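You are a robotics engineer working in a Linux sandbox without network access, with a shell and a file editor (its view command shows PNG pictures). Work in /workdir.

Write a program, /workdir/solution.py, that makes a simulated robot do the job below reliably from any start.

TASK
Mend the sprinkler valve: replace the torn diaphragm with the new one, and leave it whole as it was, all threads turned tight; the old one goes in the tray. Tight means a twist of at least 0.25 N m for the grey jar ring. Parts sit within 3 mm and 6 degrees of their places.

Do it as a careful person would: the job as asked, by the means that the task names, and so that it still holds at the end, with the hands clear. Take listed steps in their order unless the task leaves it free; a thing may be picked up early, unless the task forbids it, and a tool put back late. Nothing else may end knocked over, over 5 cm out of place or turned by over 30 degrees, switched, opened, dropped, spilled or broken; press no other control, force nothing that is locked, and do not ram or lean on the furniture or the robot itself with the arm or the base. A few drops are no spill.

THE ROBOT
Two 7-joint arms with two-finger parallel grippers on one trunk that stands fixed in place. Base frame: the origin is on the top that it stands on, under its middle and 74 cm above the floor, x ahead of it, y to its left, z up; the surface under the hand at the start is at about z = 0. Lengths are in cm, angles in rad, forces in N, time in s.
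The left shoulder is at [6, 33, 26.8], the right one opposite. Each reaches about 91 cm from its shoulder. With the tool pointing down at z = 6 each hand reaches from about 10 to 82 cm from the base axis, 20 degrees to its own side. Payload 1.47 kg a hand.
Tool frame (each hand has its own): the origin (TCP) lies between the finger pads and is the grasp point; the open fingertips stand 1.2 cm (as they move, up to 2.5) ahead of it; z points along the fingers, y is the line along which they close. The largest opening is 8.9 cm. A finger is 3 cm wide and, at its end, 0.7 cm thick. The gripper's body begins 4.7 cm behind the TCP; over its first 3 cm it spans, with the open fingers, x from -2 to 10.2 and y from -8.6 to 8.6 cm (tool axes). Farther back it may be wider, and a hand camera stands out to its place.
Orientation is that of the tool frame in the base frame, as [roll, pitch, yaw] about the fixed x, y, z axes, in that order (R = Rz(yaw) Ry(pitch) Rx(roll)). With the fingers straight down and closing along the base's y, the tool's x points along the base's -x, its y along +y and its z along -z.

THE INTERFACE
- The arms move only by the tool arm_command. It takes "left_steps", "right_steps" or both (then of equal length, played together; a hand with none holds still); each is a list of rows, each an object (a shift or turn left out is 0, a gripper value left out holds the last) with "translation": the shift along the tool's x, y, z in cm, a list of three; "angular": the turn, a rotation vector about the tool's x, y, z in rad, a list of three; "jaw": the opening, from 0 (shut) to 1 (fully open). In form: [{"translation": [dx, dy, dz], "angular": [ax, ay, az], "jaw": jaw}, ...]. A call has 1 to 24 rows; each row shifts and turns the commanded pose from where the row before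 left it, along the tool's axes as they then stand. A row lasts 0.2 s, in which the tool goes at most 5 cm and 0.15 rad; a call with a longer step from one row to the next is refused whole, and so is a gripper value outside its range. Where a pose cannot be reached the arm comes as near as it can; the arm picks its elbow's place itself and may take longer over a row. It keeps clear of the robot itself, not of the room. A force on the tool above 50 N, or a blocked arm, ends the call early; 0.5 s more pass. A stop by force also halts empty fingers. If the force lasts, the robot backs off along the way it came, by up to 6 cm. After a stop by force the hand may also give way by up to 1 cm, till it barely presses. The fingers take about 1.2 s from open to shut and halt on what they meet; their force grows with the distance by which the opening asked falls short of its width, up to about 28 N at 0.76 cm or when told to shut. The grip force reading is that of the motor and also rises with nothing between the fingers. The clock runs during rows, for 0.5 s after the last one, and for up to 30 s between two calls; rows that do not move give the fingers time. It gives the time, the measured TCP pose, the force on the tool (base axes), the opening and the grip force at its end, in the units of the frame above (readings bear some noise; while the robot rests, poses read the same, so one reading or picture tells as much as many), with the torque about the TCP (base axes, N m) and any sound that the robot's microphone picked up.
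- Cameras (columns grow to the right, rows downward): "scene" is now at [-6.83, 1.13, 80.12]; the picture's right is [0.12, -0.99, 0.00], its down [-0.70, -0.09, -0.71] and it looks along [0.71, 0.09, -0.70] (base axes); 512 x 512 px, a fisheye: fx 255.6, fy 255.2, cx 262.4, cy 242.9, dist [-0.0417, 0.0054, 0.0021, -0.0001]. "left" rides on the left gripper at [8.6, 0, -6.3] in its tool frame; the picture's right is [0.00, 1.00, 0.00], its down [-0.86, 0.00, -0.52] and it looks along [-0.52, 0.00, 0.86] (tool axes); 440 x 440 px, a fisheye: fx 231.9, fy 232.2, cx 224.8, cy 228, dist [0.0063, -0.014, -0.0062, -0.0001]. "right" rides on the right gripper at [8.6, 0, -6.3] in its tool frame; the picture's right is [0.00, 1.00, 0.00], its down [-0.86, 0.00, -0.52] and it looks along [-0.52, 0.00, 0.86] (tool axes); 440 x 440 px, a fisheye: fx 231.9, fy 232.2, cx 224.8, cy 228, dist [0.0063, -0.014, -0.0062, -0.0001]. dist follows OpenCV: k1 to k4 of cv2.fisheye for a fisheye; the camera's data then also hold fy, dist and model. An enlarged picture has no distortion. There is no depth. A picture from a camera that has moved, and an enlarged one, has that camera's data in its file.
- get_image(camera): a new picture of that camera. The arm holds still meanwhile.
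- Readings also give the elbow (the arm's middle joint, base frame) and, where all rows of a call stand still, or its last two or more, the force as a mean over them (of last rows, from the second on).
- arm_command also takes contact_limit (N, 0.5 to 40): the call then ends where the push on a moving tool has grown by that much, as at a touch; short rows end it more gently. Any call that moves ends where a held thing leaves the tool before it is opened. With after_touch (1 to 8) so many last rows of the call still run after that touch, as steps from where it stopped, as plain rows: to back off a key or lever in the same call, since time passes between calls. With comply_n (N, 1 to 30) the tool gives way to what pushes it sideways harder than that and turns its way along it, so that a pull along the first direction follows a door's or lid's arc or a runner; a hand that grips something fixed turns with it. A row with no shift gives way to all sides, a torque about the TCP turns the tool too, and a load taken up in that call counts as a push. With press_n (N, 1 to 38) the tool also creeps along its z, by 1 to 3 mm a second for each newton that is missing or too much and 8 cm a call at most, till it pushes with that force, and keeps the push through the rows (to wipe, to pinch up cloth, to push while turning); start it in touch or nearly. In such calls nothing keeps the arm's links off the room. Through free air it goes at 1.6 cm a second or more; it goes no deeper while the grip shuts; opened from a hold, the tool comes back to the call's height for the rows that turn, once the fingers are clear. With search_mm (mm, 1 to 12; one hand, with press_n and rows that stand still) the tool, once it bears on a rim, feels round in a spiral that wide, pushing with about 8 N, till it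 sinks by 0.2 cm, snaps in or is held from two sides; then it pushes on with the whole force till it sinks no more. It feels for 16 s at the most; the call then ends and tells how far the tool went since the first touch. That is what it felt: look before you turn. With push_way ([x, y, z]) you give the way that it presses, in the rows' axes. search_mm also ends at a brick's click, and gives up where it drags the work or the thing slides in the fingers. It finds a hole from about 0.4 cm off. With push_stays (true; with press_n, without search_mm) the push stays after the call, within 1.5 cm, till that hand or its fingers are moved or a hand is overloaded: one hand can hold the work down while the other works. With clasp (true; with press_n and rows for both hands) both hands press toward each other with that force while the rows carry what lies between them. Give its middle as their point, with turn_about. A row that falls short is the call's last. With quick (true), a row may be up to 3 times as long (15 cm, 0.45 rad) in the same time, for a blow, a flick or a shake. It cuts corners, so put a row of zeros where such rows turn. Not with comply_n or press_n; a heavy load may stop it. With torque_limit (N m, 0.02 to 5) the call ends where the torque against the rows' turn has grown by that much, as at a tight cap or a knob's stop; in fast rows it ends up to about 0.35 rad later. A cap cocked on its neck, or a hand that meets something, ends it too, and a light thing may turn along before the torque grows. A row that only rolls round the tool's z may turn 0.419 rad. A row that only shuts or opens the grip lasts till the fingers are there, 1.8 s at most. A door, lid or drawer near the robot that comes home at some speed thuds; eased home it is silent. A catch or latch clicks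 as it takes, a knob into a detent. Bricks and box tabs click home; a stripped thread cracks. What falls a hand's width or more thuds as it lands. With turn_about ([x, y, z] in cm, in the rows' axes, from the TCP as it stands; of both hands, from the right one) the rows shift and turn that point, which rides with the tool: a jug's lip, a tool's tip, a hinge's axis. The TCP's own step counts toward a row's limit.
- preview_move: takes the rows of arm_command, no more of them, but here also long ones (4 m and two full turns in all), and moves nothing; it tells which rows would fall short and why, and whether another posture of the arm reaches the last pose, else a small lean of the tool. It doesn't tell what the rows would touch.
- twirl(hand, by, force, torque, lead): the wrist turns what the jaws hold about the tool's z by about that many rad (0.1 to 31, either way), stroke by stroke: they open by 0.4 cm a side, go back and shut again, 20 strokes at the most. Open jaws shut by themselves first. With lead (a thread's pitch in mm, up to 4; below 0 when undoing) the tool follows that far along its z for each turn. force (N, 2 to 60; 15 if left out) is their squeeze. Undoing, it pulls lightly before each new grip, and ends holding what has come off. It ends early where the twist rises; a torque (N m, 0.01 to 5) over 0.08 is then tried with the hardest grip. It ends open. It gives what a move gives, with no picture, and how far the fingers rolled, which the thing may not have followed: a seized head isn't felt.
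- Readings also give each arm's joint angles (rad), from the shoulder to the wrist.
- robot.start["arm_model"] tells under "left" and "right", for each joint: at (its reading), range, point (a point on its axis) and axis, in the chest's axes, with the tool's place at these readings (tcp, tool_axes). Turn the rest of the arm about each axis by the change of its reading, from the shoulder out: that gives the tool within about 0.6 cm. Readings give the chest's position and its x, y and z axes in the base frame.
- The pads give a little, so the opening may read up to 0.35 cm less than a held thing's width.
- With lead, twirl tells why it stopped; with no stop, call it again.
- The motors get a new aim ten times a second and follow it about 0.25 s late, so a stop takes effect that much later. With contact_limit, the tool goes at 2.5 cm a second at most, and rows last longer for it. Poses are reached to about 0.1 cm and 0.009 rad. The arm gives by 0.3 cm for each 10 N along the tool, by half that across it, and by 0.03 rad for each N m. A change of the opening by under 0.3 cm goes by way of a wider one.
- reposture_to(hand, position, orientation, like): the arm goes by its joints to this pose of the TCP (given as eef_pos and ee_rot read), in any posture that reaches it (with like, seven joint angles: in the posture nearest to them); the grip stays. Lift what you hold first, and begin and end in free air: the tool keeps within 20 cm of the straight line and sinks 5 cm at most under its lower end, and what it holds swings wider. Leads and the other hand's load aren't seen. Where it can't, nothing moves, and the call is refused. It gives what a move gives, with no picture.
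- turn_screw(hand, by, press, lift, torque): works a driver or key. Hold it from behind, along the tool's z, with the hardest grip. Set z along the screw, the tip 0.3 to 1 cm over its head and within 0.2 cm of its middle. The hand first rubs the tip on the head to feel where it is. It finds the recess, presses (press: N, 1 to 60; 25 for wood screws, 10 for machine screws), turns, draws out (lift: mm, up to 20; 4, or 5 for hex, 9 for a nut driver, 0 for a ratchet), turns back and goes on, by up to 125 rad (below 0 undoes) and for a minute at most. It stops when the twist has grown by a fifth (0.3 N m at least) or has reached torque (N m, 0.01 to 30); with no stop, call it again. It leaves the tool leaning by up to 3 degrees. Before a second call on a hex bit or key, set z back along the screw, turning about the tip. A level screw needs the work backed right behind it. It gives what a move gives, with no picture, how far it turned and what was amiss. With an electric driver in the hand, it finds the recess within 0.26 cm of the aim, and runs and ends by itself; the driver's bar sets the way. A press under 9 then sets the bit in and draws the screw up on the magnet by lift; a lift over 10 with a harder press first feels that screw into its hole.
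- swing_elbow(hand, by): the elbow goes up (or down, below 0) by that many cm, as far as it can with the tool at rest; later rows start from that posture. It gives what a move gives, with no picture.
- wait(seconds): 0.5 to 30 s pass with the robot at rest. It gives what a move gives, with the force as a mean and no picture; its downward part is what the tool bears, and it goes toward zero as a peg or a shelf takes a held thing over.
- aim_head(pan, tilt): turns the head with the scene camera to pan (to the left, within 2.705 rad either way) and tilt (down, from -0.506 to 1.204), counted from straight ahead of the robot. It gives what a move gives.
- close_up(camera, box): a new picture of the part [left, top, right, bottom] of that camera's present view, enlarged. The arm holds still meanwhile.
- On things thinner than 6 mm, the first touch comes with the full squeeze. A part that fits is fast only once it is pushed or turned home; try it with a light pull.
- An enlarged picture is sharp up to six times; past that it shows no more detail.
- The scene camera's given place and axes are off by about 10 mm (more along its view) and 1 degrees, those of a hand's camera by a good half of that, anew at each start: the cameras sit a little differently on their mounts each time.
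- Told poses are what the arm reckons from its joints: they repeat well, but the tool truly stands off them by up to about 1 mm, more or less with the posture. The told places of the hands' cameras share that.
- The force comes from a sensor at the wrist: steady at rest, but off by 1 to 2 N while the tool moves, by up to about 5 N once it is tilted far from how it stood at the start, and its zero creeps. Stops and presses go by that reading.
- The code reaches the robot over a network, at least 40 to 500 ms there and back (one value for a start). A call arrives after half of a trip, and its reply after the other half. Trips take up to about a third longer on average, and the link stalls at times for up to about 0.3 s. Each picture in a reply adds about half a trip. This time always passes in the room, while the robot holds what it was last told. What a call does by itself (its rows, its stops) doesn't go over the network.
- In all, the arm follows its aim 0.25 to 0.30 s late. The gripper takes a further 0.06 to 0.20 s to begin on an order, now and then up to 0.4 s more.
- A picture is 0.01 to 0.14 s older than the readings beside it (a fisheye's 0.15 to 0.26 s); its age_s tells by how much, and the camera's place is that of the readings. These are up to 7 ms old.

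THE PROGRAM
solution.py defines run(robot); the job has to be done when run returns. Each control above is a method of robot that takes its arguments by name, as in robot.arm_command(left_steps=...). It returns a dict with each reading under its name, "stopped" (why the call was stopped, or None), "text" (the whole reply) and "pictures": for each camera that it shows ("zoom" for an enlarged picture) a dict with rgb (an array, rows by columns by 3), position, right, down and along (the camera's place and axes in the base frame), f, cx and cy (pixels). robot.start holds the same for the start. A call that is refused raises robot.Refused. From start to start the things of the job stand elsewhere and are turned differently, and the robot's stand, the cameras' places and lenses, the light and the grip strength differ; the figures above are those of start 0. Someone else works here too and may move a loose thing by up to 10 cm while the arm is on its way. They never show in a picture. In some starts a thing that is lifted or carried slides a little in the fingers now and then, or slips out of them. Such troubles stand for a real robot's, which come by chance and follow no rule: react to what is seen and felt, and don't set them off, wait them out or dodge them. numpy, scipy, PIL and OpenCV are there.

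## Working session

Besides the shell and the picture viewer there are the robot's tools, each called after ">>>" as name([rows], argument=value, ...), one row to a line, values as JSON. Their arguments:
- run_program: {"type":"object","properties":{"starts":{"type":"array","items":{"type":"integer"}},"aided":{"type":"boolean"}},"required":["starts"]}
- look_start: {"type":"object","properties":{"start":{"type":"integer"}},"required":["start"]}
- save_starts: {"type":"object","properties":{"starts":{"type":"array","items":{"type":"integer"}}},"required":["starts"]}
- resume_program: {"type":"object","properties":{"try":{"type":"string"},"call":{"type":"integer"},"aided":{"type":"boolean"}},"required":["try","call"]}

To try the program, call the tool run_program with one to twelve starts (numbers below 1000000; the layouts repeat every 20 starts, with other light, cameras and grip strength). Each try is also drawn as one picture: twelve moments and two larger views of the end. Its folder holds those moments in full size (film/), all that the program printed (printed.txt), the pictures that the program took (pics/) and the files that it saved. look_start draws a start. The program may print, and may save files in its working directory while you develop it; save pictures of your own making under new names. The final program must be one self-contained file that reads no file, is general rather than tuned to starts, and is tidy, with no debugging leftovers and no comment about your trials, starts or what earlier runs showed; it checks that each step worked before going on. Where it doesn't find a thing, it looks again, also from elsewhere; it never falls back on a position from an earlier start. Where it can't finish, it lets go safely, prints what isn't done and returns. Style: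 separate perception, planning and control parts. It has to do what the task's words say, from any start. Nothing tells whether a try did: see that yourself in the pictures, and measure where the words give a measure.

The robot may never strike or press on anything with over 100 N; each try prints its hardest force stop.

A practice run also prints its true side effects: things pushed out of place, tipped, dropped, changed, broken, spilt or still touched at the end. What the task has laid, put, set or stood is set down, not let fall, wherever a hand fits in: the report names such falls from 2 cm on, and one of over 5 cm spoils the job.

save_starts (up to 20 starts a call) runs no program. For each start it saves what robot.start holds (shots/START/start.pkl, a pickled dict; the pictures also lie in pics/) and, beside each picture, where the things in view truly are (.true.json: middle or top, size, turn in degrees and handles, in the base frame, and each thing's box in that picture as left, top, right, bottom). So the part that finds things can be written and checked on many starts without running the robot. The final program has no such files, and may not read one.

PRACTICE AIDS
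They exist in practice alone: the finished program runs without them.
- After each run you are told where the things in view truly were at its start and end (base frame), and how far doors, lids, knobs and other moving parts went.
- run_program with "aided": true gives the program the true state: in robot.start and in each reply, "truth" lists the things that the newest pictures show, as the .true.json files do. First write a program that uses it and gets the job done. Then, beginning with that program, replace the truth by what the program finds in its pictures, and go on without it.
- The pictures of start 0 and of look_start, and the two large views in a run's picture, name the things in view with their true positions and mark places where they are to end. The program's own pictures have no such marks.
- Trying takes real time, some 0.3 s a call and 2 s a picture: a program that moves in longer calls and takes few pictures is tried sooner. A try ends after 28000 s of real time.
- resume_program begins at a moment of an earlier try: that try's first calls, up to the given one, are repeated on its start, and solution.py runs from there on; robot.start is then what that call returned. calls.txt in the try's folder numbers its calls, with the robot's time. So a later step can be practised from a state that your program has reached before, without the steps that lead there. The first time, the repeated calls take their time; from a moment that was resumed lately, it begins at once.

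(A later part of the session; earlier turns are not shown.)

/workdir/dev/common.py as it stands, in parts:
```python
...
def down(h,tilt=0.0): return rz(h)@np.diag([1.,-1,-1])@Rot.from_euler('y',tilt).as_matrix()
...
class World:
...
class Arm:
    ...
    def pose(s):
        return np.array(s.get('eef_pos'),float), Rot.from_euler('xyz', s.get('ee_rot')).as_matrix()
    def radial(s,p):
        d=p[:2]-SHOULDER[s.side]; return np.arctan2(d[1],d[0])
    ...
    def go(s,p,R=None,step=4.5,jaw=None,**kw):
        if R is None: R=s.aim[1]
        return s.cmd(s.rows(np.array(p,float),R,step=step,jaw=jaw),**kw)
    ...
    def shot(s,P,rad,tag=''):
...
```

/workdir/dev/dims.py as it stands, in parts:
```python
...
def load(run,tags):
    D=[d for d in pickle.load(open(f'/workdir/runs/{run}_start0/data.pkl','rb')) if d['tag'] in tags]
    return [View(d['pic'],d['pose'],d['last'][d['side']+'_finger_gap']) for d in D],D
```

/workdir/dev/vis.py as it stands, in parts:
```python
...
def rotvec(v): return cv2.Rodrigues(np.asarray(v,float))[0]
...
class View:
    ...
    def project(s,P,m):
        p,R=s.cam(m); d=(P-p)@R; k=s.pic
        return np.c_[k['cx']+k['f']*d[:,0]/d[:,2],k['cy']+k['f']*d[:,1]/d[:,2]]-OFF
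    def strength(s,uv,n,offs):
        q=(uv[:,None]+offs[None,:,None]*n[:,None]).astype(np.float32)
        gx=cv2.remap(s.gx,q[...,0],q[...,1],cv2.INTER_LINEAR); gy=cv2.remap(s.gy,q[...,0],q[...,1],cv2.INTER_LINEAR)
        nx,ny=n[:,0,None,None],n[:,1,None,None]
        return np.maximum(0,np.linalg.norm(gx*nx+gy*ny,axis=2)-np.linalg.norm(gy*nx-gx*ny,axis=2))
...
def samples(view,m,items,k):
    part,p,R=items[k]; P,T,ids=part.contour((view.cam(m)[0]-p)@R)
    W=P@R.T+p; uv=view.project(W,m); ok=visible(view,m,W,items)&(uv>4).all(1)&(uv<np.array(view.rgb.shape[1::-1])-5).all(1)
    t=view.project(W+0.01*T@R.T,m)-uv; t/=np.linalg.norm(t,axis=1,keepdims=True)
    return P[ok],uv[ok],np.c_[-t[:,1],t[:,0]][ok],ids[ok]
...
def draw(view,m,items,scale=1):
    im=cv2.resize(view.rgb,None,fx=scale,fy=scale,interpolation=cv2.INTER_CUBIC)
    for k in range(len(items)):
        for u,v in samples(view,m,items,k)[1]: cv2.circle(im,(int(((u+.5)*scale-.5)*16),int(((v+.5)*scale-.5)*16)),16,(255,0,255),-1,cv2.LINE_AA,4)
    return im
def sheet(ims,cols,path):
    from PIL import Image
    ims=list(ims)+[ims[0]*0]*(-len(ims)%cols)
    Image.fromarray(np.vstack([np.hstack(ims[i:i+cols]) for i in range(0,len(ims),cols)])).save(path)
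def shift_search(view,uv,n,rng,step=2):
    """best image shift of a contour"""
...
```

View /workdir/pics/a.png

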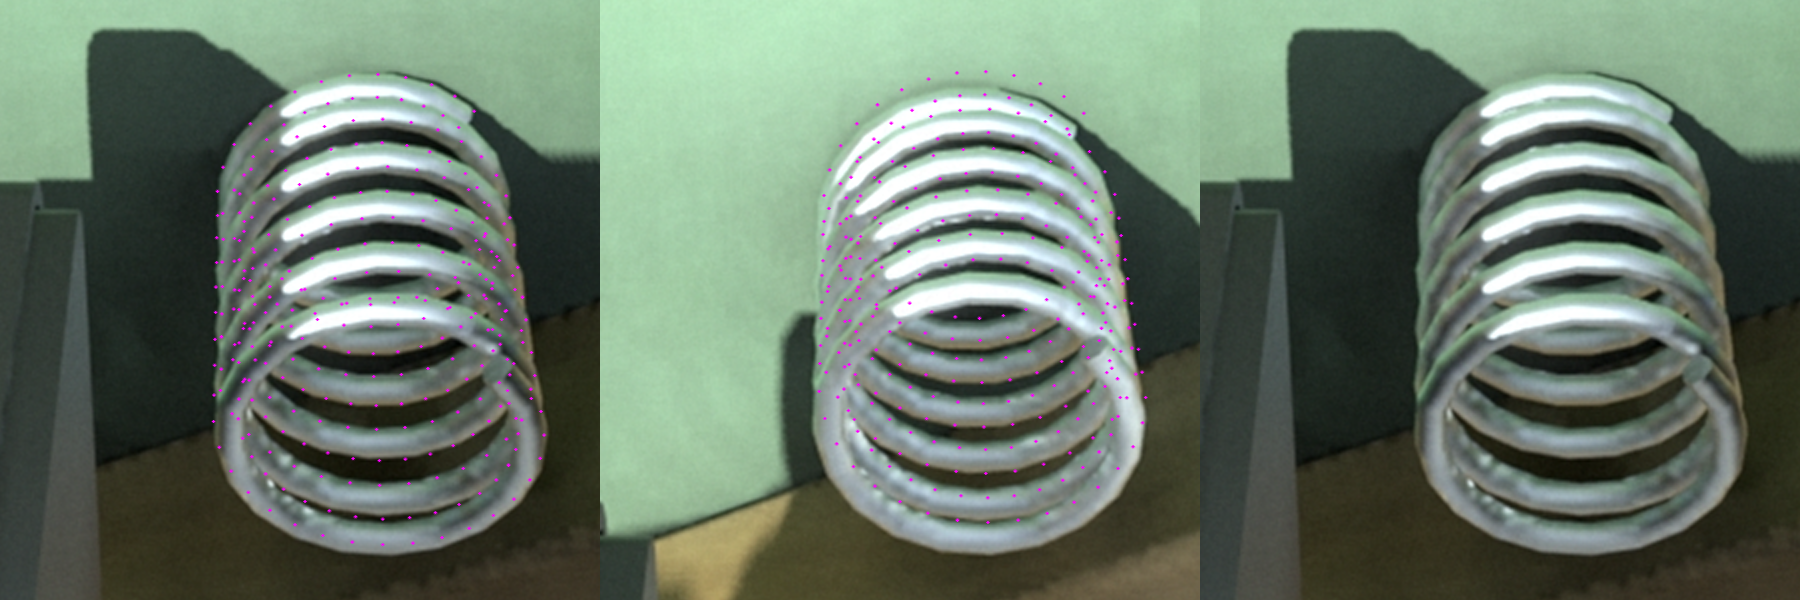

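```bash
cd /workdir/dev; cat > cal5.py <<'EOF'
from dims import *
m=np.array([-0.6984,0.1257,1.1074,-0.0034,-0.0029,0.002]); O=np.array([0.095,0.044,-0.04])
views,D=load('009',('spring table',)); views=views[:2]
class Coil:
    def __init__(s,r,wire,a,za,z0,z1,hand=1):
        t=np.linspace(0,6,150); an=hand*2*np.pi*t; s.wire=wire
        s.C=np.c_[r*np.cos(an),r*np.sin(an),np.interp(t,[0,a,6-a,6],[z0,z0+za,z1-za,z1])]; s.T=np.gradient(s.C,axis=0); s.T/=np.linalg.norm(s.T,axis=1,keepdims=True)
    def inside(s,X): return np.zeros(X.shape[:-1],bool)
    def contour(s,eye):
        N=np.cross(s.T,eye-s.C); N/=np.linalg.norm(N,axis=1,keepdims=True)
        P=np.vstack([s.C+s.wire*N,s.C-s.wire*N]); d=eye-P; d/=np.linalg.norm(d,axis=1,keepdims=True)
        rel=s.C[None]-P[:,None]; al=(rel*d[:,None]).sum(2); hid=((al>0.25)&((rel**2).sum(2)-al**2<(s.wire*1.5)**2)).any(1)
        return P[~hid],np.vstack([s.T,s.T])[~hid],np.zeros((~hid).sum(),int)
from scipy.optimize import minimize
def one(v,x,c,blur=0):
    P,uv,n,_=samples(v,m,[(c,O+[x[0],x[1],0],rotvec([0,0,x[2]]))],0); S=v.strength(uv,n,np.array([-1.,0,1])*(.5+blur)).mean(1); return np.mean(S/(S+.06))
for hand in (1,-1):
  c=Coil(.77,.075,1,.16,.075,2.125,hand); best=[]
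  for ph in np.arange(12)*np.pi/6:
    P,uv,n,_=samples(views[0],m,[(c,O+[26.1,-2.92,0],rotvec([0,0,ph]))],0); s,sc=shift_search(views[0],uv,n,20,1); best.append((round(sc,2),round(ph,2),s))
  print(hand,sorted(best,key=lambda b:-b[0])[:3])
  ph=max(best,key=lambda b:b[0])[1]; x=[]
  for v in views:
    P,uv,n,_=samples(v,m,[(c,O+[26.1,-2.92,0],rotvec([0,0,ph]))],0); s,sc=shift_search(v,uv,n,20,1)
    W=P@rotvec([0,0,ph]).T+O; x+=list(least_squares(lambda y:(v.project(W+[y[0],y[1],0],m)-uv-s).ravel(),[26,-3]).x)
  x=np.array(x+[ph,.77,.075,1,.16,.075,2.125]); sc=np.array([.02]*4+[.2,.02,.01,.1,.03,.03,.03])
  f=lambda x:-one(views[0],[x[0],x[1],x[4]],Coil(*x[5:],hand))-one(views[1],x[2:5],Coil(*x[5:],hand))
  o=minimize(lambda y:f(x+y*sc),np.zeros(11),method='Nelder-Mead',options=dict(maxfev=700,initial_simplex=np.vstack([np.zeros(11),np.eye(11)]))); x=x+o.x*sc; print(np.round(x,3),o.fun/2)
  if hand==1:
    ims=[draw(v,m,[(Coil(*x[5:],hand),O+[*x[2*i:2*i+2],0],rotvec([0,0,x[4]]))],2)[150:750,300:800] for i,v in enumerate(views)]; sheet(ims,2,'/workdir/pics/a.png')
EOF
python3 cal5.py
```

```text
1 [(np.float32(0.8), np.float64(3.67), array([1, 2])), (np.float32(0.8), np.float64(4.71), array([1, 5])), (np.float32(0.79), np.float64(2.62), array([-1, -2]))]
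[26.109 -2.861 26.186 -2.764  3.706  0.768  0.077  0.914  0.181  0.096  2.112] -0.7243962126176196
-1 [(np.float32(0.79), np.float64(5.76), array([ 2, -1])), (np.float32(0.78), np.float64(0.0), array([ 1, -2])), (np.float32(0.78), np.float64(5.24), array([1, 0]))]
[26.078 -2.938 26.148 -2.78   5.745  0.767  0.074  1.001  0.171  0.086  2.124] -0.6251300285458155
```

View /workdir/pics/a.png

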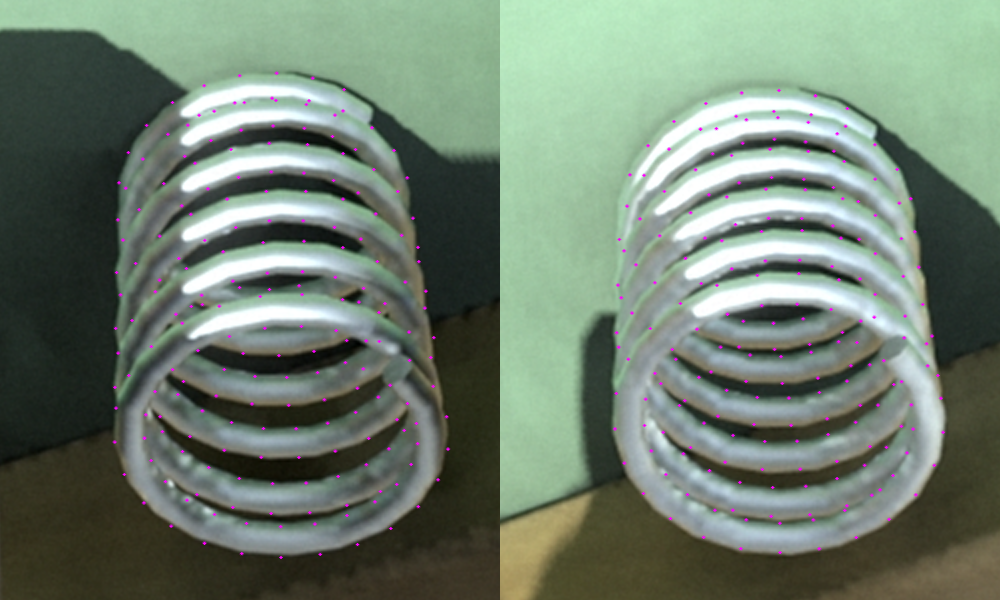

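```bash
cd /workdir
cat dev/common.py > solution.py; cat >> solution.py <<'EOF'
def run(robot):
    w=World(robot); L=Arm(w,'left');R=Arm(w,'right')
    V=np.array([t for t in robot.start['truth'] if 'jar ring' in t['name']][0]['centre'])*[1,1,0]
    for A,sg in ((L,1),(R,-1)):
        p=A.pose()[0]; A.go([p[0],p[1],max(36,p[2])]); A.go([40,sg*54,36],down(sg*0.55))
    robot.aim_head(pan=0,tilt=1.19); w.last=robot.wait(seconds=0.5)
    r=robot.close_up(camera='scene',box=[142,123,382,363])
    w.data.append(dict(tag='scene',pic=r['pictures']['zoom'],truth=robot.start['truth']+r['truth'],last={k:v for k,v in w.last.items() if k not in('pictures','text')}))
    h=L.radial(V)
    L.go(V+[0,0,33],down(h))
    for d,z,psi in ((0,25,0),(0,17,-1.9),(0,17,1.9),(5,18,0),(0,15,0)):
        Rr=down(h+psi); L.go(V+[0,0,z]+d*Rr[:,1],Rr); w.last=robot.wait(seconds=0.8); L.shot(V+[0,0,10.5],4.6,'cal')
EOF
```

```text
(no output)
```

>>> run_program(starts=[1,2,4,5,7,8,10,11,15,16], aided=true)

```text
start 1: the program ran to its end; ended at 56 s after 27 calls; force stops 0; side effects: none; picture: runs/013_start1/film.png
truly, at the start (base frame, cm): new diaphragm middle [12.1, -5.1, 1.6], turned -21.0 degrees; green valve bonnet middle [32.5, 11.0, 11.1], turned -90.0 degrees; grey jar ring middle [32.5, 11.0, 8.7], turned -90.0 degrees; scrap tray top [34.1, -15.8, 0.4], turned 171.0 degrees; valve leaflet middle [51.7, 12.8, 13.3], turned -93.0 degrees; tray middle [34.1, -15.8, 1.2], turned 171.0 degrees; orange grommet middle [38.0, -25.0, 1.9], turned -90.0 degrees; saddle washer middle [32.5, -25.0, 1.7], turned -90.0 degrees; washer board middle [32.5, -25.0, 0.8], turned -90.0 degrees; saddle washer middle [27.0, -25.0, 1.7], turned -90.0 degrees; saddle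 bolt middle [38.5, -32.5, 1.5], turned -90.0 degrees; lower saddle half middle [27.5, -34.5, 1.0], turned -90.0 degrees
truly, at the end (base frame, cm): new diaphragm middle [12.1, -5.1, 1.6], turned -21.0 degrees; green valve bonnet middle [32.5, 11.0, 11.1], turned -90.0 degrees; grey jar ring middle [32.5, 11.0, 8.7], turned -90.0 degrees; scrap tray top [34.1, -15.8, 0.4], turned 171.0 degrees; valve leaflet middle [51.7, 12.8, 13.3], turned -93.0 degrees; tray middle [34.1, -15.8, 1.2], turned 171.0 degrees; drilled pipe middle [42.6, -54.0, 2.5], turned -90.0 degrees; saddle leaflet middle [60.9, -54.0, 13.3], turned -90.0 degrees; pipe rest middle [42.5, -54.0, 1.1], turned -90.0 degrees; saddle bolt middle [38.5, -38.0, 1.5], turned -90.0 degrees; saddle washer middle [32.5, -25.0, 1.7], turned -90.0 degrees; orange grommet middle [38.0, -25.0, 1.9], turned -90.0 degrees; saddle washer middle [27.0, -25.0, 1.7], turned -90.0 degrees; washer board middle [32.5, -25.0, 0.8], turned -90.0 degrees; saddle bolt middle [38.5, -32.5, 1.5], turned -90.0 degrees; saddle outlet middle [27.5, -73.0, 2.2], turned -90.0 degrees

start 2: the program ran to its end; ended at 52 s after 26 calls; force stops 0; side effects: none; picture: runs/013_start2/film.png
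truly, at the start (base frame, cm): new diaphragm middle [8.5, 6.4, 1.6], turned 159.0 degrees; green valve bonnet middle [27.5, 16.0, 11.1], turned -90.0 degrees; grey jar ring middle [27.5, 16.0, 8.7], turned -90.0 degrees; scrap tray top [17.5, -6.9, 0.4], turned 148.0 degrees; valve leaflet middle [46.4, 21.7, 13.3], turned -80.0 degrees; orange grommet middle [33.0, -20.0, 1.9], turned -90.0 degrees; saddle washer middle [27.5, -20.0, 1.7], turned -90.0 degrees; washer board middle [27.5, -20.0, 0.8], turned -90.0 degrees; tray middle [17.5, -6.9, 1.2], turned 148.0 degrees; saddle bolt middle [33.5, -27.5, 1.5], turned -90.0 degrees; saddle washer middle [22.0, -20.0, 1.7], turned -90.0 degrees
truly, at the end (base frame, cm): new diaphragm middle [8.5, 6.4, 1.6], turned 159.0 degrees; green valve bonnet middle [27.5, 16.0, 11.1], turned -90.0 degrees; grey jar ring middle [27.5, 16.0, 8.7], turned -90.0 degrees; scrap tray top [17.5, -6.9, 0.4], turned 148.0 degrees; valve leaflet middle [46.4, 21.7, 13.3], turned -80.0 degrees; tray middle [17.5, -6.9, 1.2], turned 148.0 degrees; saddle leaflet middle [55.9, -49.0, 13.3], turned -90.0 degrees; drilled pipe middle [37.6, -49.0, 2.5], turned -90.0 degrees; pipe rest middle [37.5, -49.0, 1.1], turned -90.0 degrees; saddle washer middle [27.5, -20.0, 1.7], turned -90.0 degrees; orange grommet middle [33.0, -20.0, 1.9], turned -90.0 degrees; washer board middle [27.5, -20.0, 0.8], turned -90.0 degrees; saddle bolt middle [33.5, -33.0, 1.5], turned -90.0 degrees; saddle outlet middle [22.5, -68.0, 2.2], turned -90.0 degrees; saddle bolt middle [33.5, -27.5, 1.5], turned -90.0 degrees

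start 4: the program ran to its end; ended at 47 s after 27 calls; force stops 0; side effects: none; picture: runs/013_start4/film.png
truly, at the start (base frame, cm): new diaphragm middle [34.6, 6.6, 1.6], turned 142.0 degrees; green valve bonnet middle [27.5, 11.0, 11.1], turned -90.0 degrees; grey jar ring middle [27.5, 11.0, 8.7], turned -90.0 degrees; scrap tray top [13.6, -7.9, 0.4], turned 86.0 degrees; orange grommet middle [33.0, -25.0, 1.9], turned -90.0 degrees; valve leaflet middle [52.4, 19.3, 13.3], turned -81.0 degrees; saddle washer middle [27.5, -25.0, 1.7], turned -90.0 degrees; washer board middle [27.5, -25.0, 0.8], turned -90.0 degrees; saddle washer middle [22.0, -25.0, 1.7], turned -90.0 degrees; tray middle [13.6, -7.9, 1.2], turned 86.0 degrees; saddle bolt middle [33.5, -32.5, 1.5], turned -90.0 degrees
truly, at the end (base frame, cm): new diaphragm middle [34.6, 6.6, 1.6], turned 142.0 degrees; green valve bonnet middle [27.5, 11.0, 11.1], turned -90.0 degrees; grey jar ring middle [27.5, 11.0, 8.7], turned -90.0 degrees; scrap tray top [13.6, -7.9, 0.4], turned 86.0 degrees; valve leaflet middle [52.4, 19.3, 13.3], turned -81.0 degrees; tray middle [13.6, -7.9, 1.2], turned 86.0 degrees; saddle leaflet middle [55.9, -54.0, 13.3], turned -90.0 degrees; drilled pipe middle [37.6, -54.0, 2.5], turned -90.0 degrees; pipe rest middle [37.5, -54.0, 1.1], turned -90.0 degrees; saddle washer middle [27.5, -25.0, 1.7], turned -90.0 degrees; orange grommet middle [33.0, -25.0, 1.9], turned -90.0 degrees; saddle washer middle [22.0, -25.0, 1.7], turned -90.0 degrees; saddle bolt middle [33.5, -38.0, 1.5], turned -90.0 degrees; washer board middle [27.5, -25.0, 0.8], turned -90.0 degrees; saddle bolt middle [33.5, -32.5, 1.5], turned -90.0 degrees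; saddle outlet middle [22.5, -73.0, 2.2], turned -90.0 degrees

start 5: the program ran to its end; ended at 44 s after 26 calls; force stops 0; side effects: none; picture: runs/013_start5/film.png
truly, at the start (base frame, cm): new diaphragm middle [39.7, 10.6, 1.6], turned 137.0 degrees; green valve bonnet middle [32.5, 21.0, 11.1], turned -90.0 degrees; grey jar ring middle [32.5, 21.0, 8.7], turned -90.0 degrees; scrap tray top [19.6, -2.8, 0.4], turned 130.0 degrees; valve leaflet middle [55.8, 17.5, 13.3], turned -96.0 degrees; orange grommet middle [38.0, -15.0, 1.9], turned -90.0 degrees; saddle washer middle [32.5, -15.0, 1.7], turned -90.0 degrees; washer board middle [32.5, -15.0, 0.8], turned -90.0 degrees; saddle bolt middle [38.5, -22.5, 1.5], turned -90.0 degrees; saddle washer middle [27.0, -15.0, 1.7], turned -90.0 degrees; tray middle [19.6, -2.8, 1.2], turned 130.0 degrees
truly, at the end (base frame, cm): new diaphragm middle [39.7, 10.6, 1.6], turned 137.0 degrees; green valve bonnet middle [32.5, 21.0, 11.1], turned -90.0 degrees; grey jar ring middle [32.5, 21.0, 8.7], turned -90.0 degrees; scrap tray top [19.6, -2.8, 0.4], turned 130.0 degrees; valve leaflet middle [55.8, 17.5, 13.3], turned -96.0 degrees; tray middle [19.6, -2.8, 1.2], turned 130.0 degrees; drilled pipe middle [42.6, -44.0, 2.5], turned -90.0 degrees; saddle leaflet middle [60.9, -44.0, 13.3], turned -90.0 degrees; pipe rest middle [42.5, -44.0, 1.1], turned -90.0 degrees; saddle outlet middle [27.5, -63.0, 2.2], turned -90.0 degrees; saddle washer middle [32.5, -15.0, 1.7], turned -90.0 degrees; orange grommet middle [38.0, -15.0, 1.9], turned -90.0 degrees; saddle washer middle [27.0, -15.0, 1.7], turned -90.0 degrees; washer board middle [32.5, -15.0, 0.8], turned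 -90.0 degrees; saddle bolt middle [38.5, -28.0, 1.5], turned -90.0 degrees

start 7: the program ran to its end; ended at 41 s after 26 calls; force stops 0; side effects: none; picture: runs/013_start7/film.png
truly, at the start (base frame, cm): new diaphragm middle [24.7, 15.7, 1.6], turned 148.0 degrees; green valve bonnet middle [32.5, 21.0, 11.1], turned -90.0 degrees; grey jar ring middle [32.5, 21.0, 8.7], turned -90.0 degrees; scrap tray top [35.9, -2.9, 0.4], turned 161.0 degrees; tray middle [35.9, -2.9, 1.2], turned 161.0 degrees; orange grommet middle [38.0, -15.0, 1.9], turned -90.0 degrees; saddle washer middle [32.5, -15.0, 1.7], turned -90.0 degrees; washer board middle [32.5, -15.0, 0.8], turned -90.0 degrees; valve leaflet middle [57.3, 25.7, 13.3], turned -95.0 degrees; saddle washer middle [27.0, -15.0, 1.7], turned -90.0 degrees; saddle bolt middle [38.5, -22.5, 1.5], turned -90.0 degrees; lower saddle half middle [27.5, -24.5, 1.0], turned -90.0 degrees; saddle bolt middle [38.5, -28.0, 1.5], turned -90.0 degrees
truly, at the end (base frame, cm): new diaphragm middle [24.7, 15.7, 1.6], turned 148.0 degrees; green valve bonnet middle [32.5, 21.0, 11.1], turned -90.0 degrees; grey jar ring middle [32.5, 21.0, 8.7], turned -90.0 degrees; scrap tray top [35.9, -2.9, 0.4], turned 161.0 degrees; valve leaflet middle [57.3, 25.7, 13.3], turned -95.0 degrees; tray middle [35.9, -2.9, 1.2], turned 161.0 degrees; drilled pipe middle [42.6, -44.0, 2.5], turned -90.0 degrees; saddle leaflet middle [60.9, -44.0, 13.3], turned -90.0 degrees; pipe rest middle [42.5, -44.0, 1.1], turned -90.0 degrees; saddle outlet middle [27.5, -63.0, 2.2], turned -90.0 degrees; saddle washer middle [32.5, -15.0, 1.7], turned -90.0 degrees; orange grommet middle [38.0, -15.0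, 1.9], turned -90.0 degrees; washer board middle [32.5, -15.0, 0.8], turned -90.0 degrees; saddle bolt middle [38.5, -28.0, 1.5], turned -90.0 degrees

start 8: the program ran to its end; ended at 43 s after 26 calls; force stops 0; side effects: none; picture: runs/013_start8/film.png
truly, at the start (base frame, cm): new diaphragm middle [14.8, 2.9, 1.6], turned -62.0 degrees; green valve bonnet middle [22.5, 16.0, 11.1], turned -90.0 degrees; grey jar ring middle [22.5, 16.0, 8.7], turned -90.0 degrees; scrap tray top [12.8, -9.2, 0.4], turned 160.0 degrees; valve leaflet middle [41.6, 25.3, 13.3], turned -76.0 degrees; orange grommet middle [28.0, -20.0, 1.9], turned -90.0 degrees; saddle washer middle [22.5, -20.0, 1.7], turned -90.0 degrees
truly, at the end (base frame, cm): new diaphragm middle [14.8, 2.9, 1.6], turned -62.0 degrees; green valve bonnet middle [22.5, 16.0, 11.1], turned -90.0 degrees; grey jar ring middle [22.5, 16.0, 8.7], turned -90.0 degrees; scrap tray top [12.8, -9.2, 0.4], turned 160.0 degrees; valve leaflet middle [41.6, 25.3, 13.3], turned -76.0 degrees; saddle leaflet middle [50.9, -49.0, 13.3], turned -90.0 degrees; tray middle [12.8, -9.2, 1.2], turned 160.0 degrees; drilled pipe middle [32.6, -49.0, 2.5], turned -90.0 degrees; pipe rest middle [32.5, -49.0, 1.1], turned -90.0 degrees; saddle washer middle [22.5, -20.0, 1.7], turned -90.0 degrees; orange grommet middle [28.0, -20.0, 1.9], turned -90.0 degrees; washer board middle [22.5, -20.0, 0.8], turned -90.0 degrees; saddle bolt middle [28.5, -33.0, 1.5], turned -90.0 degrees; saddle outlet middle [17.5, -68.0, 2.2], turned -90.0 degrees

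start 10: the program ran to its end; ended at 49 s after 27 calls; force stops 0; side effects: none; picture: runs/013_start10/film.png
truly, at the start (base frame, cm): new diaphragm middle [9.2, -12.5, 1.6], turned 19.0 degrees; green valve bonnet middle [27.5, 11.0, 11.1], turned -90.0 degrees; grey jar ring middle [27.5, 11.0, 8.7], turned -90.0 degrees; scrap tray top [33.0, -12.5, 0.4], turned -90.0 degrees; valve leaflet middle [48.6, 17.5, 13.3], turned -80.0 degrees; tray middle [33.0, -12.5, 1.2], turned -90.0 degrees; orange grommet middle [33.0, -25.0, 1.9], turned -90.0 degrees; saddle washer middle [27.5, -25.0, 1.7], turned -90.0 degrees; washer board middle [27.5, -25.0, 0.8], turned -90.0 degrees; saddle washer middle [22.0, -25.0, 1.7], turned -90.0 degrees; saddle bolt middle [33.5, -32.5, 1.5], turned -90.0 degrees
truly, at the end (base frame, cm): new diaphragm middle [9.2, -12.5, 1.6], turned 19.0 degrees; green valve bonnet middle [27.5, 11.0, 11.1], turned -90.0 degrees; grey jar ring middle [27.5, 11.0, 8.7], turned -90.0 degrees; scrap tray top [33.0, -12.5, 0.4], turned -90.0 degrees; valve leaflet middle [48.6, 17.5, 13.3], turned -80.0 degrees; tray middle [33.0, -12.5, 1.2], turned -90.0 degrees; saddle leaflet middle [55.9, -54.0, 13.3], turned -90.0 degrees; drilled pipe middle [37.6, -54.0, 2.5], turned -90.0 degrees; pipe rest middle [37.5, -54.0, 1.1], turned -90.0 degrees; saddle washer middle [27.5, -25.0, 1.7], turned -90.0 degrees; orange grommet middle [33.0, -25.0, 1.9], turned -90.0 degrees; saddle washer middle [22.0, -25.0, 1.7], turned -90.0 degrees; washer board middle [27.5, -25.0, 0.8], turned -90.0 degrees; saddle bolt middle [33.5, -38.0, 1.5], turned -90.0 degrees; saddle bolt middle [33.5, -32.5, 1.5], turned -90.0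 degrees; saddle outlet middle [22.5, -73.0, 2.2], turned -90.0 degrees

start 11: the program ran to its end; ended at 44 s after 27 calls; force stops 0; side effects: none; picture: runs/013_start11/film.png
truly, at the start (base frame, cm): new diaphragm middle [10.0, 1.4, 1.6], turned 136.0 degrees; green valve bonnet middle [22.5, 6.0, 11.1], turned -90.0 degrees; grey jar ring middle [22.5, 6.0, 8.7], turned -90.0 degrees; scrap tray top [17.6, -17.8, 0.4], turned 20.0 degrees; valve leaflet middle [49.9, -2.3, 13.3], turned -90.0 degrees; orange grommet middle [28.0, -30.0, 1.9], turned -90.0 degrees; tray middle [17.6, -17.8, 1.2], turned 20.0 degrees; saddle washer middle [22.5, -30.0, 1.7], turned -90.0 degrees; washer board middle [22.5, -30.0, 0.8], turned -90.0 degrees
truly, at the end (base frame, cm): new diaphragm middle [10.0, 1.4, 1.6], turned 136.0 degrees; green valve bonnet middle [22.5, 6.0, 11.1], turned -90.0 degrees; grey jar ring middle [22.5, 6.0, 8.7], turned -90.0 degrees; scrap tray top [17.6, -17.8, 0.4], turned 20.0 degrees; tray middle [17.6, -17.8, 1.2], turned 20.0 degrees; valve leaflet middle [49.9, -2.3, 13.3], turned -90.0 degrees; saddle leaflet middle [50.9, -59.0, 13.3], turned -90.0 degrees; drilled pipe middle [32.6, -59.0, 2.5], turned -90.0 degrees; pipe rest middle [32.5, -59.0, 1.1], turned -90.0 degrees; saddle bolt middle [28.5, -43.0, 1.5], turned -90.0 degrees; saddle washer middle [22.5, -30.0, 1.7], turned -90.0 degrees; orange grommet middle [28.0, -30.0, 1.9], turned -90.0 degrees; saddle washer middle [17.0, -30.0, 1.7], turned -90.0 degrees; washer board middle [22.5, -30.0, 0.8], turned -90.0 degrees; saddle bolt middle [28.5, -37.5, 1.5], turned -90.0 degrees; lower saddle half middle [17.5, -39.5, 1.0], turned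 -90.0 degrees

start 15: the program ran to its end; ended at 56 s after 27 calls; force stops 0; side effects: none; picture: runs/013_start15/film.png
truly, at the start (base frame, cm): new diaphragm middle [12.7, -0.7, 1.6], turned 118.0 degrees; green valve bonnet middle [27.5, 11.0, 11.1], turned -90.0 degrees; grey jar ring middle [27.5, 11.0, 8.7], turned -90.0 degrees; scrap tray top [27.3, -7.6, 0.4], turned -164.0 degrees; valve leaflet middle [46.4, 17.6, 13.3], turned -87.0 degrees; tray middle [27.3, -7.6, 1.2], turned -164.0 degrees; orange grommet middle [33.0, -25.0, 1.9], turned -90.0 degrees
truly, at the end (base frame, cm): new diaphragm middle [12.7, -0.7, 1.6], turned 118.0 degrees; green valve bonnet middle [27.5, 11.0, 11.1], turned -90.0 degrees; grey jar ring middle [27.5, 11.0, 8.7], turned -90.0 degrees; scrap tray top [27.3, -7.6, 0.4], turned -164.0 degrees; valve leaflet middle [46.4, 17.6, 13.3], turned -87.0 degrees; tray middle [27.3, -7.6, 1.2], turned -164.0 degrees; saddle leaflet middle [55.9, -54.0, 13.3], turned -90.0 degrees; drilled pipe middle [37.6, -54.0, 2.5], turned -90.0 degrees; pipe rest middle [37.5, -54.0, 1.1], turned -90.0 degrees; saddle washer middle [27.5, -25.0, 1.7], turned -90.0 degrees; orange grommet middle [33.0, -25.0, 1.9], turned -90.0 degrees; saddle washer middle [22.0, -25.0, 1.7], turned -90.0 degrees; washer board middle [27.5, -25.0, 0.8], turned -90.0 degrees; saddle bolt middle [33.5, -38.0, 1.5], turned -90.0 degrees; saddle bolt middle [33.5, -32.5, 1.5], turned -90.0 degrees; saddle outlet middle [22.5, -73.0, 2.2], turned -90.0 degrees

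start 16: the program ran to its end; ended at 47 s after 27 calls; force stops 0; side effects: none; picture: runs/013_start16/film.png
truly, at the start (base frame, cm): new diaphragm middle [6.9, -12.4, 1.6], turned 36.0 degrees; green valve bonnet middle [22.5, 6.0, 11.1], turned -90.0 degrees; grey jar ring middle [22.5, 6.0, 8.7], turned -90.0 degrees; scrap tray top [27.5, -15.4, 0.4], turned -117.0 degrees; tray middle [27.5, -15.4, 1.2], turned -117.0 degrees; orange grommet middle [28.0, -30.0, 1.9], turned -90.0 degrees; valve leaflet middle [50.3, 0.2, 13.3], turned -95.0 degrees; saddle washer middle [22.5, -30.0, 1.7], turned -90.0 degrees; washer board middle [22.5, -30.0, 0.8], turned -90.0 degrees; saddle bolt middle [28.5, -37.5, 1.5], turned -90.0 degrees; saddle washer middle [17.0, -30.0, 1.7], turned -90.0 degrees; saddle bolt middle [28.5, -43.0, 1.5], turned -90.0 degrees; lower saddle half middle [17.5, -39.5, 1.0], turned -90.0 degrees
truly, at the end (base frame, cm): new diaphragm middle [6.9, -12.4, 1.6], turned 36.0 degrees; green valve bonnet middle [22.5, 6.0, 11.1], turned -90.0 degrees; grey jar ring middle [22.5, 6.0, 8.7], turned -90.0 degrees; scrap tray top [27.5, -15.4, 0.4], turned -117.0 degrees; tray middle [27.5, -15.4, 1.2], turned -117.0 degrees; valve leaflet middle [50.3, 0.2, 13.3], turned -95.0 degrees; saddle leaflet middle [50.9, -59.0, 13.3], turned -90.0 degrees; drilled pipe middle [32.6, -59.0, 2.5], turned -90.0 degrees; pipe rest middle [32.5, -59.0, 1.1], turned -90.0 degrees; saddle bolt middle [28.5, -43.0, 1.5], turned -90.0 degrees; saddle washer middle [22.5, -30.0, 1.7], turned -90.0 degrees; orange grommet middle [28.0, -30.0, 1.9], turned -90.0 degrees; saddle washer middle [17.0, -30.0, 1.7], turned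 -90.0 degrees; washer board middle [22.5, -30.0, 0.8], turned -90.0 degrees; saddle bolt middle [28.5, -37.5, 1.5], turned -90.0 degrees; lower saddle half middle [17.5, -39.5, 1.0], turned -90.0 degrees
```

```bash
cd /workdir; ls; ls dev runs; cat dev/common.py
```

```text
dev
pics
runs
shots
solution.py
start0
dev:
cal1.py
cal2.py
cal3.py
cal4.py
cal5.py
common.py
dims.py
mont.py
vis.py

runs:
002_start1
003_start0
004_start0
005_start0
006_start0
007_start0
008_start0
009_start0
010_start0
011_start0
012_start0
013_start1
013_start10
013_start11
013_start15
013_start16
013_start2
013_start4
013_start5
013_start7
013_start8
import numpy as np, pickle
from scipy.spatial.transform import Rotation as Rot
SHOULDER={'left':np.array([6.,33.]),'right':np.array([6.,-33.])}
CAM_P=np.array([8.6,0,-6.3]); CAM_A=np.arctan2(0.5175,0.8557)
def rz(a): return Rot.from_euler('z',a).as_matrix()
def wrap(a): return (a+np.pi)%(2*np.pi)-np.pi
def down(h,tilt=0.0): return rz(h)@np.diag([1.,-1,-1])@Rot.from_euler('y',tilt).as_matrix()
def heading(R): return np.arctan2(R[0,1],-R[1,1])
class Short(Exception): pass
class World:
    def __init__(s,robot):
        s.robot=robot; s.last=robot.wait(seconds=0.5)
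        s.data=[]
class Arm:
    def __init__(s, w, side):
        s.w=w; s.robot=w.robot; s.side=side; s.aim=s.pose()
    def get(s,k): return s.w.last[s.side+'_'+k]
    def pose(s):
        return np.array(s.get('eef_pos'),float), Rot.from_euler('xyz', s.get('ee_rot')).as_matrix()
    def radial(s,p):
        d=p[:2]-SHOULDER[s.side]; return np.arctan2(d[1],d[0])
    def rows(s,p,R,step=4.5,astep=0.14,jaw=None):
        p0,R0=s.aim
        j7=s.get('joint angles')[6]*(1 if s.side=='left' else -1)
        h0=s.radial(p0)+j7; h0+=wrap(heading(R0)-h0)
        h1=s.radial(p)+wrap(heading(R)-s.radial(p))
        dh=h1-h0
        if abs(wrap(dh))<0.3: dh=wrap(dh)
        rv=Rot.from_matrix(R0.T@rz(-dh)@R).as_rotvec()
        n=max(1,int(np.ceil(max(np.linalg.norm(p-p0)/step,(abs(dh)+np.linalg.norm(rv))/astep))))
        out=[];Rc=R0
        for i in range(1,n+1):
            Rn=rz(dh*i/n)@R0@Rot.from_rotvec(rv*i/n).as_matrix()
            row={'translation':(Rc.T@(p-p0)/n).tolist(),'angular':Rot.from_matrix(Rc.T@Rn).as_rotvec().tolist()}
            if jaw is not None: row['jaw']=jaw
            out.append(row); Rc=Rn
        return out
    def cmd(s,rows,**kw):
        for i in range(0,len(rows),24):
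            r=s.w.last=s.robot.arm_command(**{s.side+'_steps':rows[i:i+24]},**kw)
            p,R=s.aim
            for row in rows[i:i+24]:
                p=p+R@np.array(row.get('translation',[0,0,0])); R=R@Rot.from_rotvec(row.get('angular',[0,0,0])).as_matrix()
            s.aim=(p,R)
            if 'out of reach' in r['text']: brief(r,s.side,'SHORT'); s.aim=s.pose(); raise Short()
            if r['stopped']: s.aim=s.pose(); break
        return r
    def go(s,p,R=None,step=4.5,jaw=None,**kw):
        if R is None: R=s.aim[1]
        return s.cmd(s.rows(np.array(p,float),R,step=step,jaw=jaw),**kw)
    def fine(s,p,tol=0.04,n=6):
        for i in range(n):
            e=np.array(p)-s.pose()[0]
            if np.abs(e[:2]).max()<tol: break
            s.go(s.aim[0]+0.6*e)
        return s.w.last
    def jaw(s,cm):
        return s.cmd([{'jaw':min(1,cm/8.9)}])
    def roll(s,a,**kw):
        n=int(np.ceil(abs(a)/kw.pop('rate',0.41))); return s.cmd([{'angular':[0,0,a/n]}]*n,**kw)
    def shot(s,P,rad,tag=''):
        p,R=s.pose(); pic=dict(f=231.9,fy=232.2,cx=224.8,cy=228,dist=[0,0,0,0],model='fisheye'); P=np.array(P,float)
        pic['position']=p+R@CAM_P; pic['right']=R@[0,1,0]; pic['down']=R@[-np.cos(CAM_A),0,-np.sin(CAM_A)]; pic['along']=R@[-np.sin(CAM_A),0,np.cos(CAM_A)]
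        u,v=project(pic,P)[0]; half=max(37,pic['f']*rad/np.linalg.norm(P-pic['position']))
        u=np.clip(u,half,440-half); v=np.clip(v,half,440-half)
        r=s.robot.close_up(camera=s.side,box=[int(u-half),int(v-half),int(u+half),int(v+half)])
        s.w.data.append(dict(tag=tag,side=s.side,pose=s.pose(),pic=r['pictures']['zoom'],truth=r.get('truth'),last={k:v for k,v in s.w.last.items() if k not in('pictures','text')}))
        pickle.dump(s.w.data,open('data.pkl','wb'))
        return r
def look_pose(target,dist,azim,elev):
    R=down(azim+np.pi,-(np.pi/2-elev-CAM_A))
    along=R@np.array([-np.sin(CAM_A),0,np.cos(CAM_A)])
    c=np.array(target,float)-dist*along
    return c-R@CAM_P,R
def project(pic,P):
    d=np.atleast_2d(P)-pic['position']
    x,y,z=d@pic['right'],d@pic['down'],d@pic['along']
    if pic.get('model')=='fisheye':
        r=np.hypot(x,y)+1e-12; th=np.arctan2(r,z); k=pic['dist']
        td=th*(1+k[0]*th**2+k[1]*th**4+k[2]*th**6+k[3]*th**8)
        return np.stack([pic['cx']+pic['f']*td*x/r,pic['cy']+pic['fy']*td*y/r],1)
    return np.stack([pic['cx']+pic['f']*x/z,pic['cy']+pic['f']*y/z],1)
def brief(r,side,tag=''):
    print(tag,'t',r['time_s'],r[side+'_eef_pos'],r[side+'_ee_rot'],'F',r[side+'_force'],'T',r[side+'_wrist_torque'],'gap',r[side+'_finger_gap'],r[side+'_gripper_force'],'stop',(r['stopped'] or '')[:45])
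    known=('stopped in','time_s','left_','right_','chest','head','left joints','right joints')
    for l in r['text'].split('\n'):
        if not l.startswith(known): print('    >',l)
def truth(r,names=('ring','bonnet','spring','diaphragm')):
    for t in r.get('truth',[]):
        if any(n in t['name'] for n in names): print('    T',t['name'],t.get('centre'),t.get('yaw'),t.get('tilt'),t.get('foot_top_z'))
```

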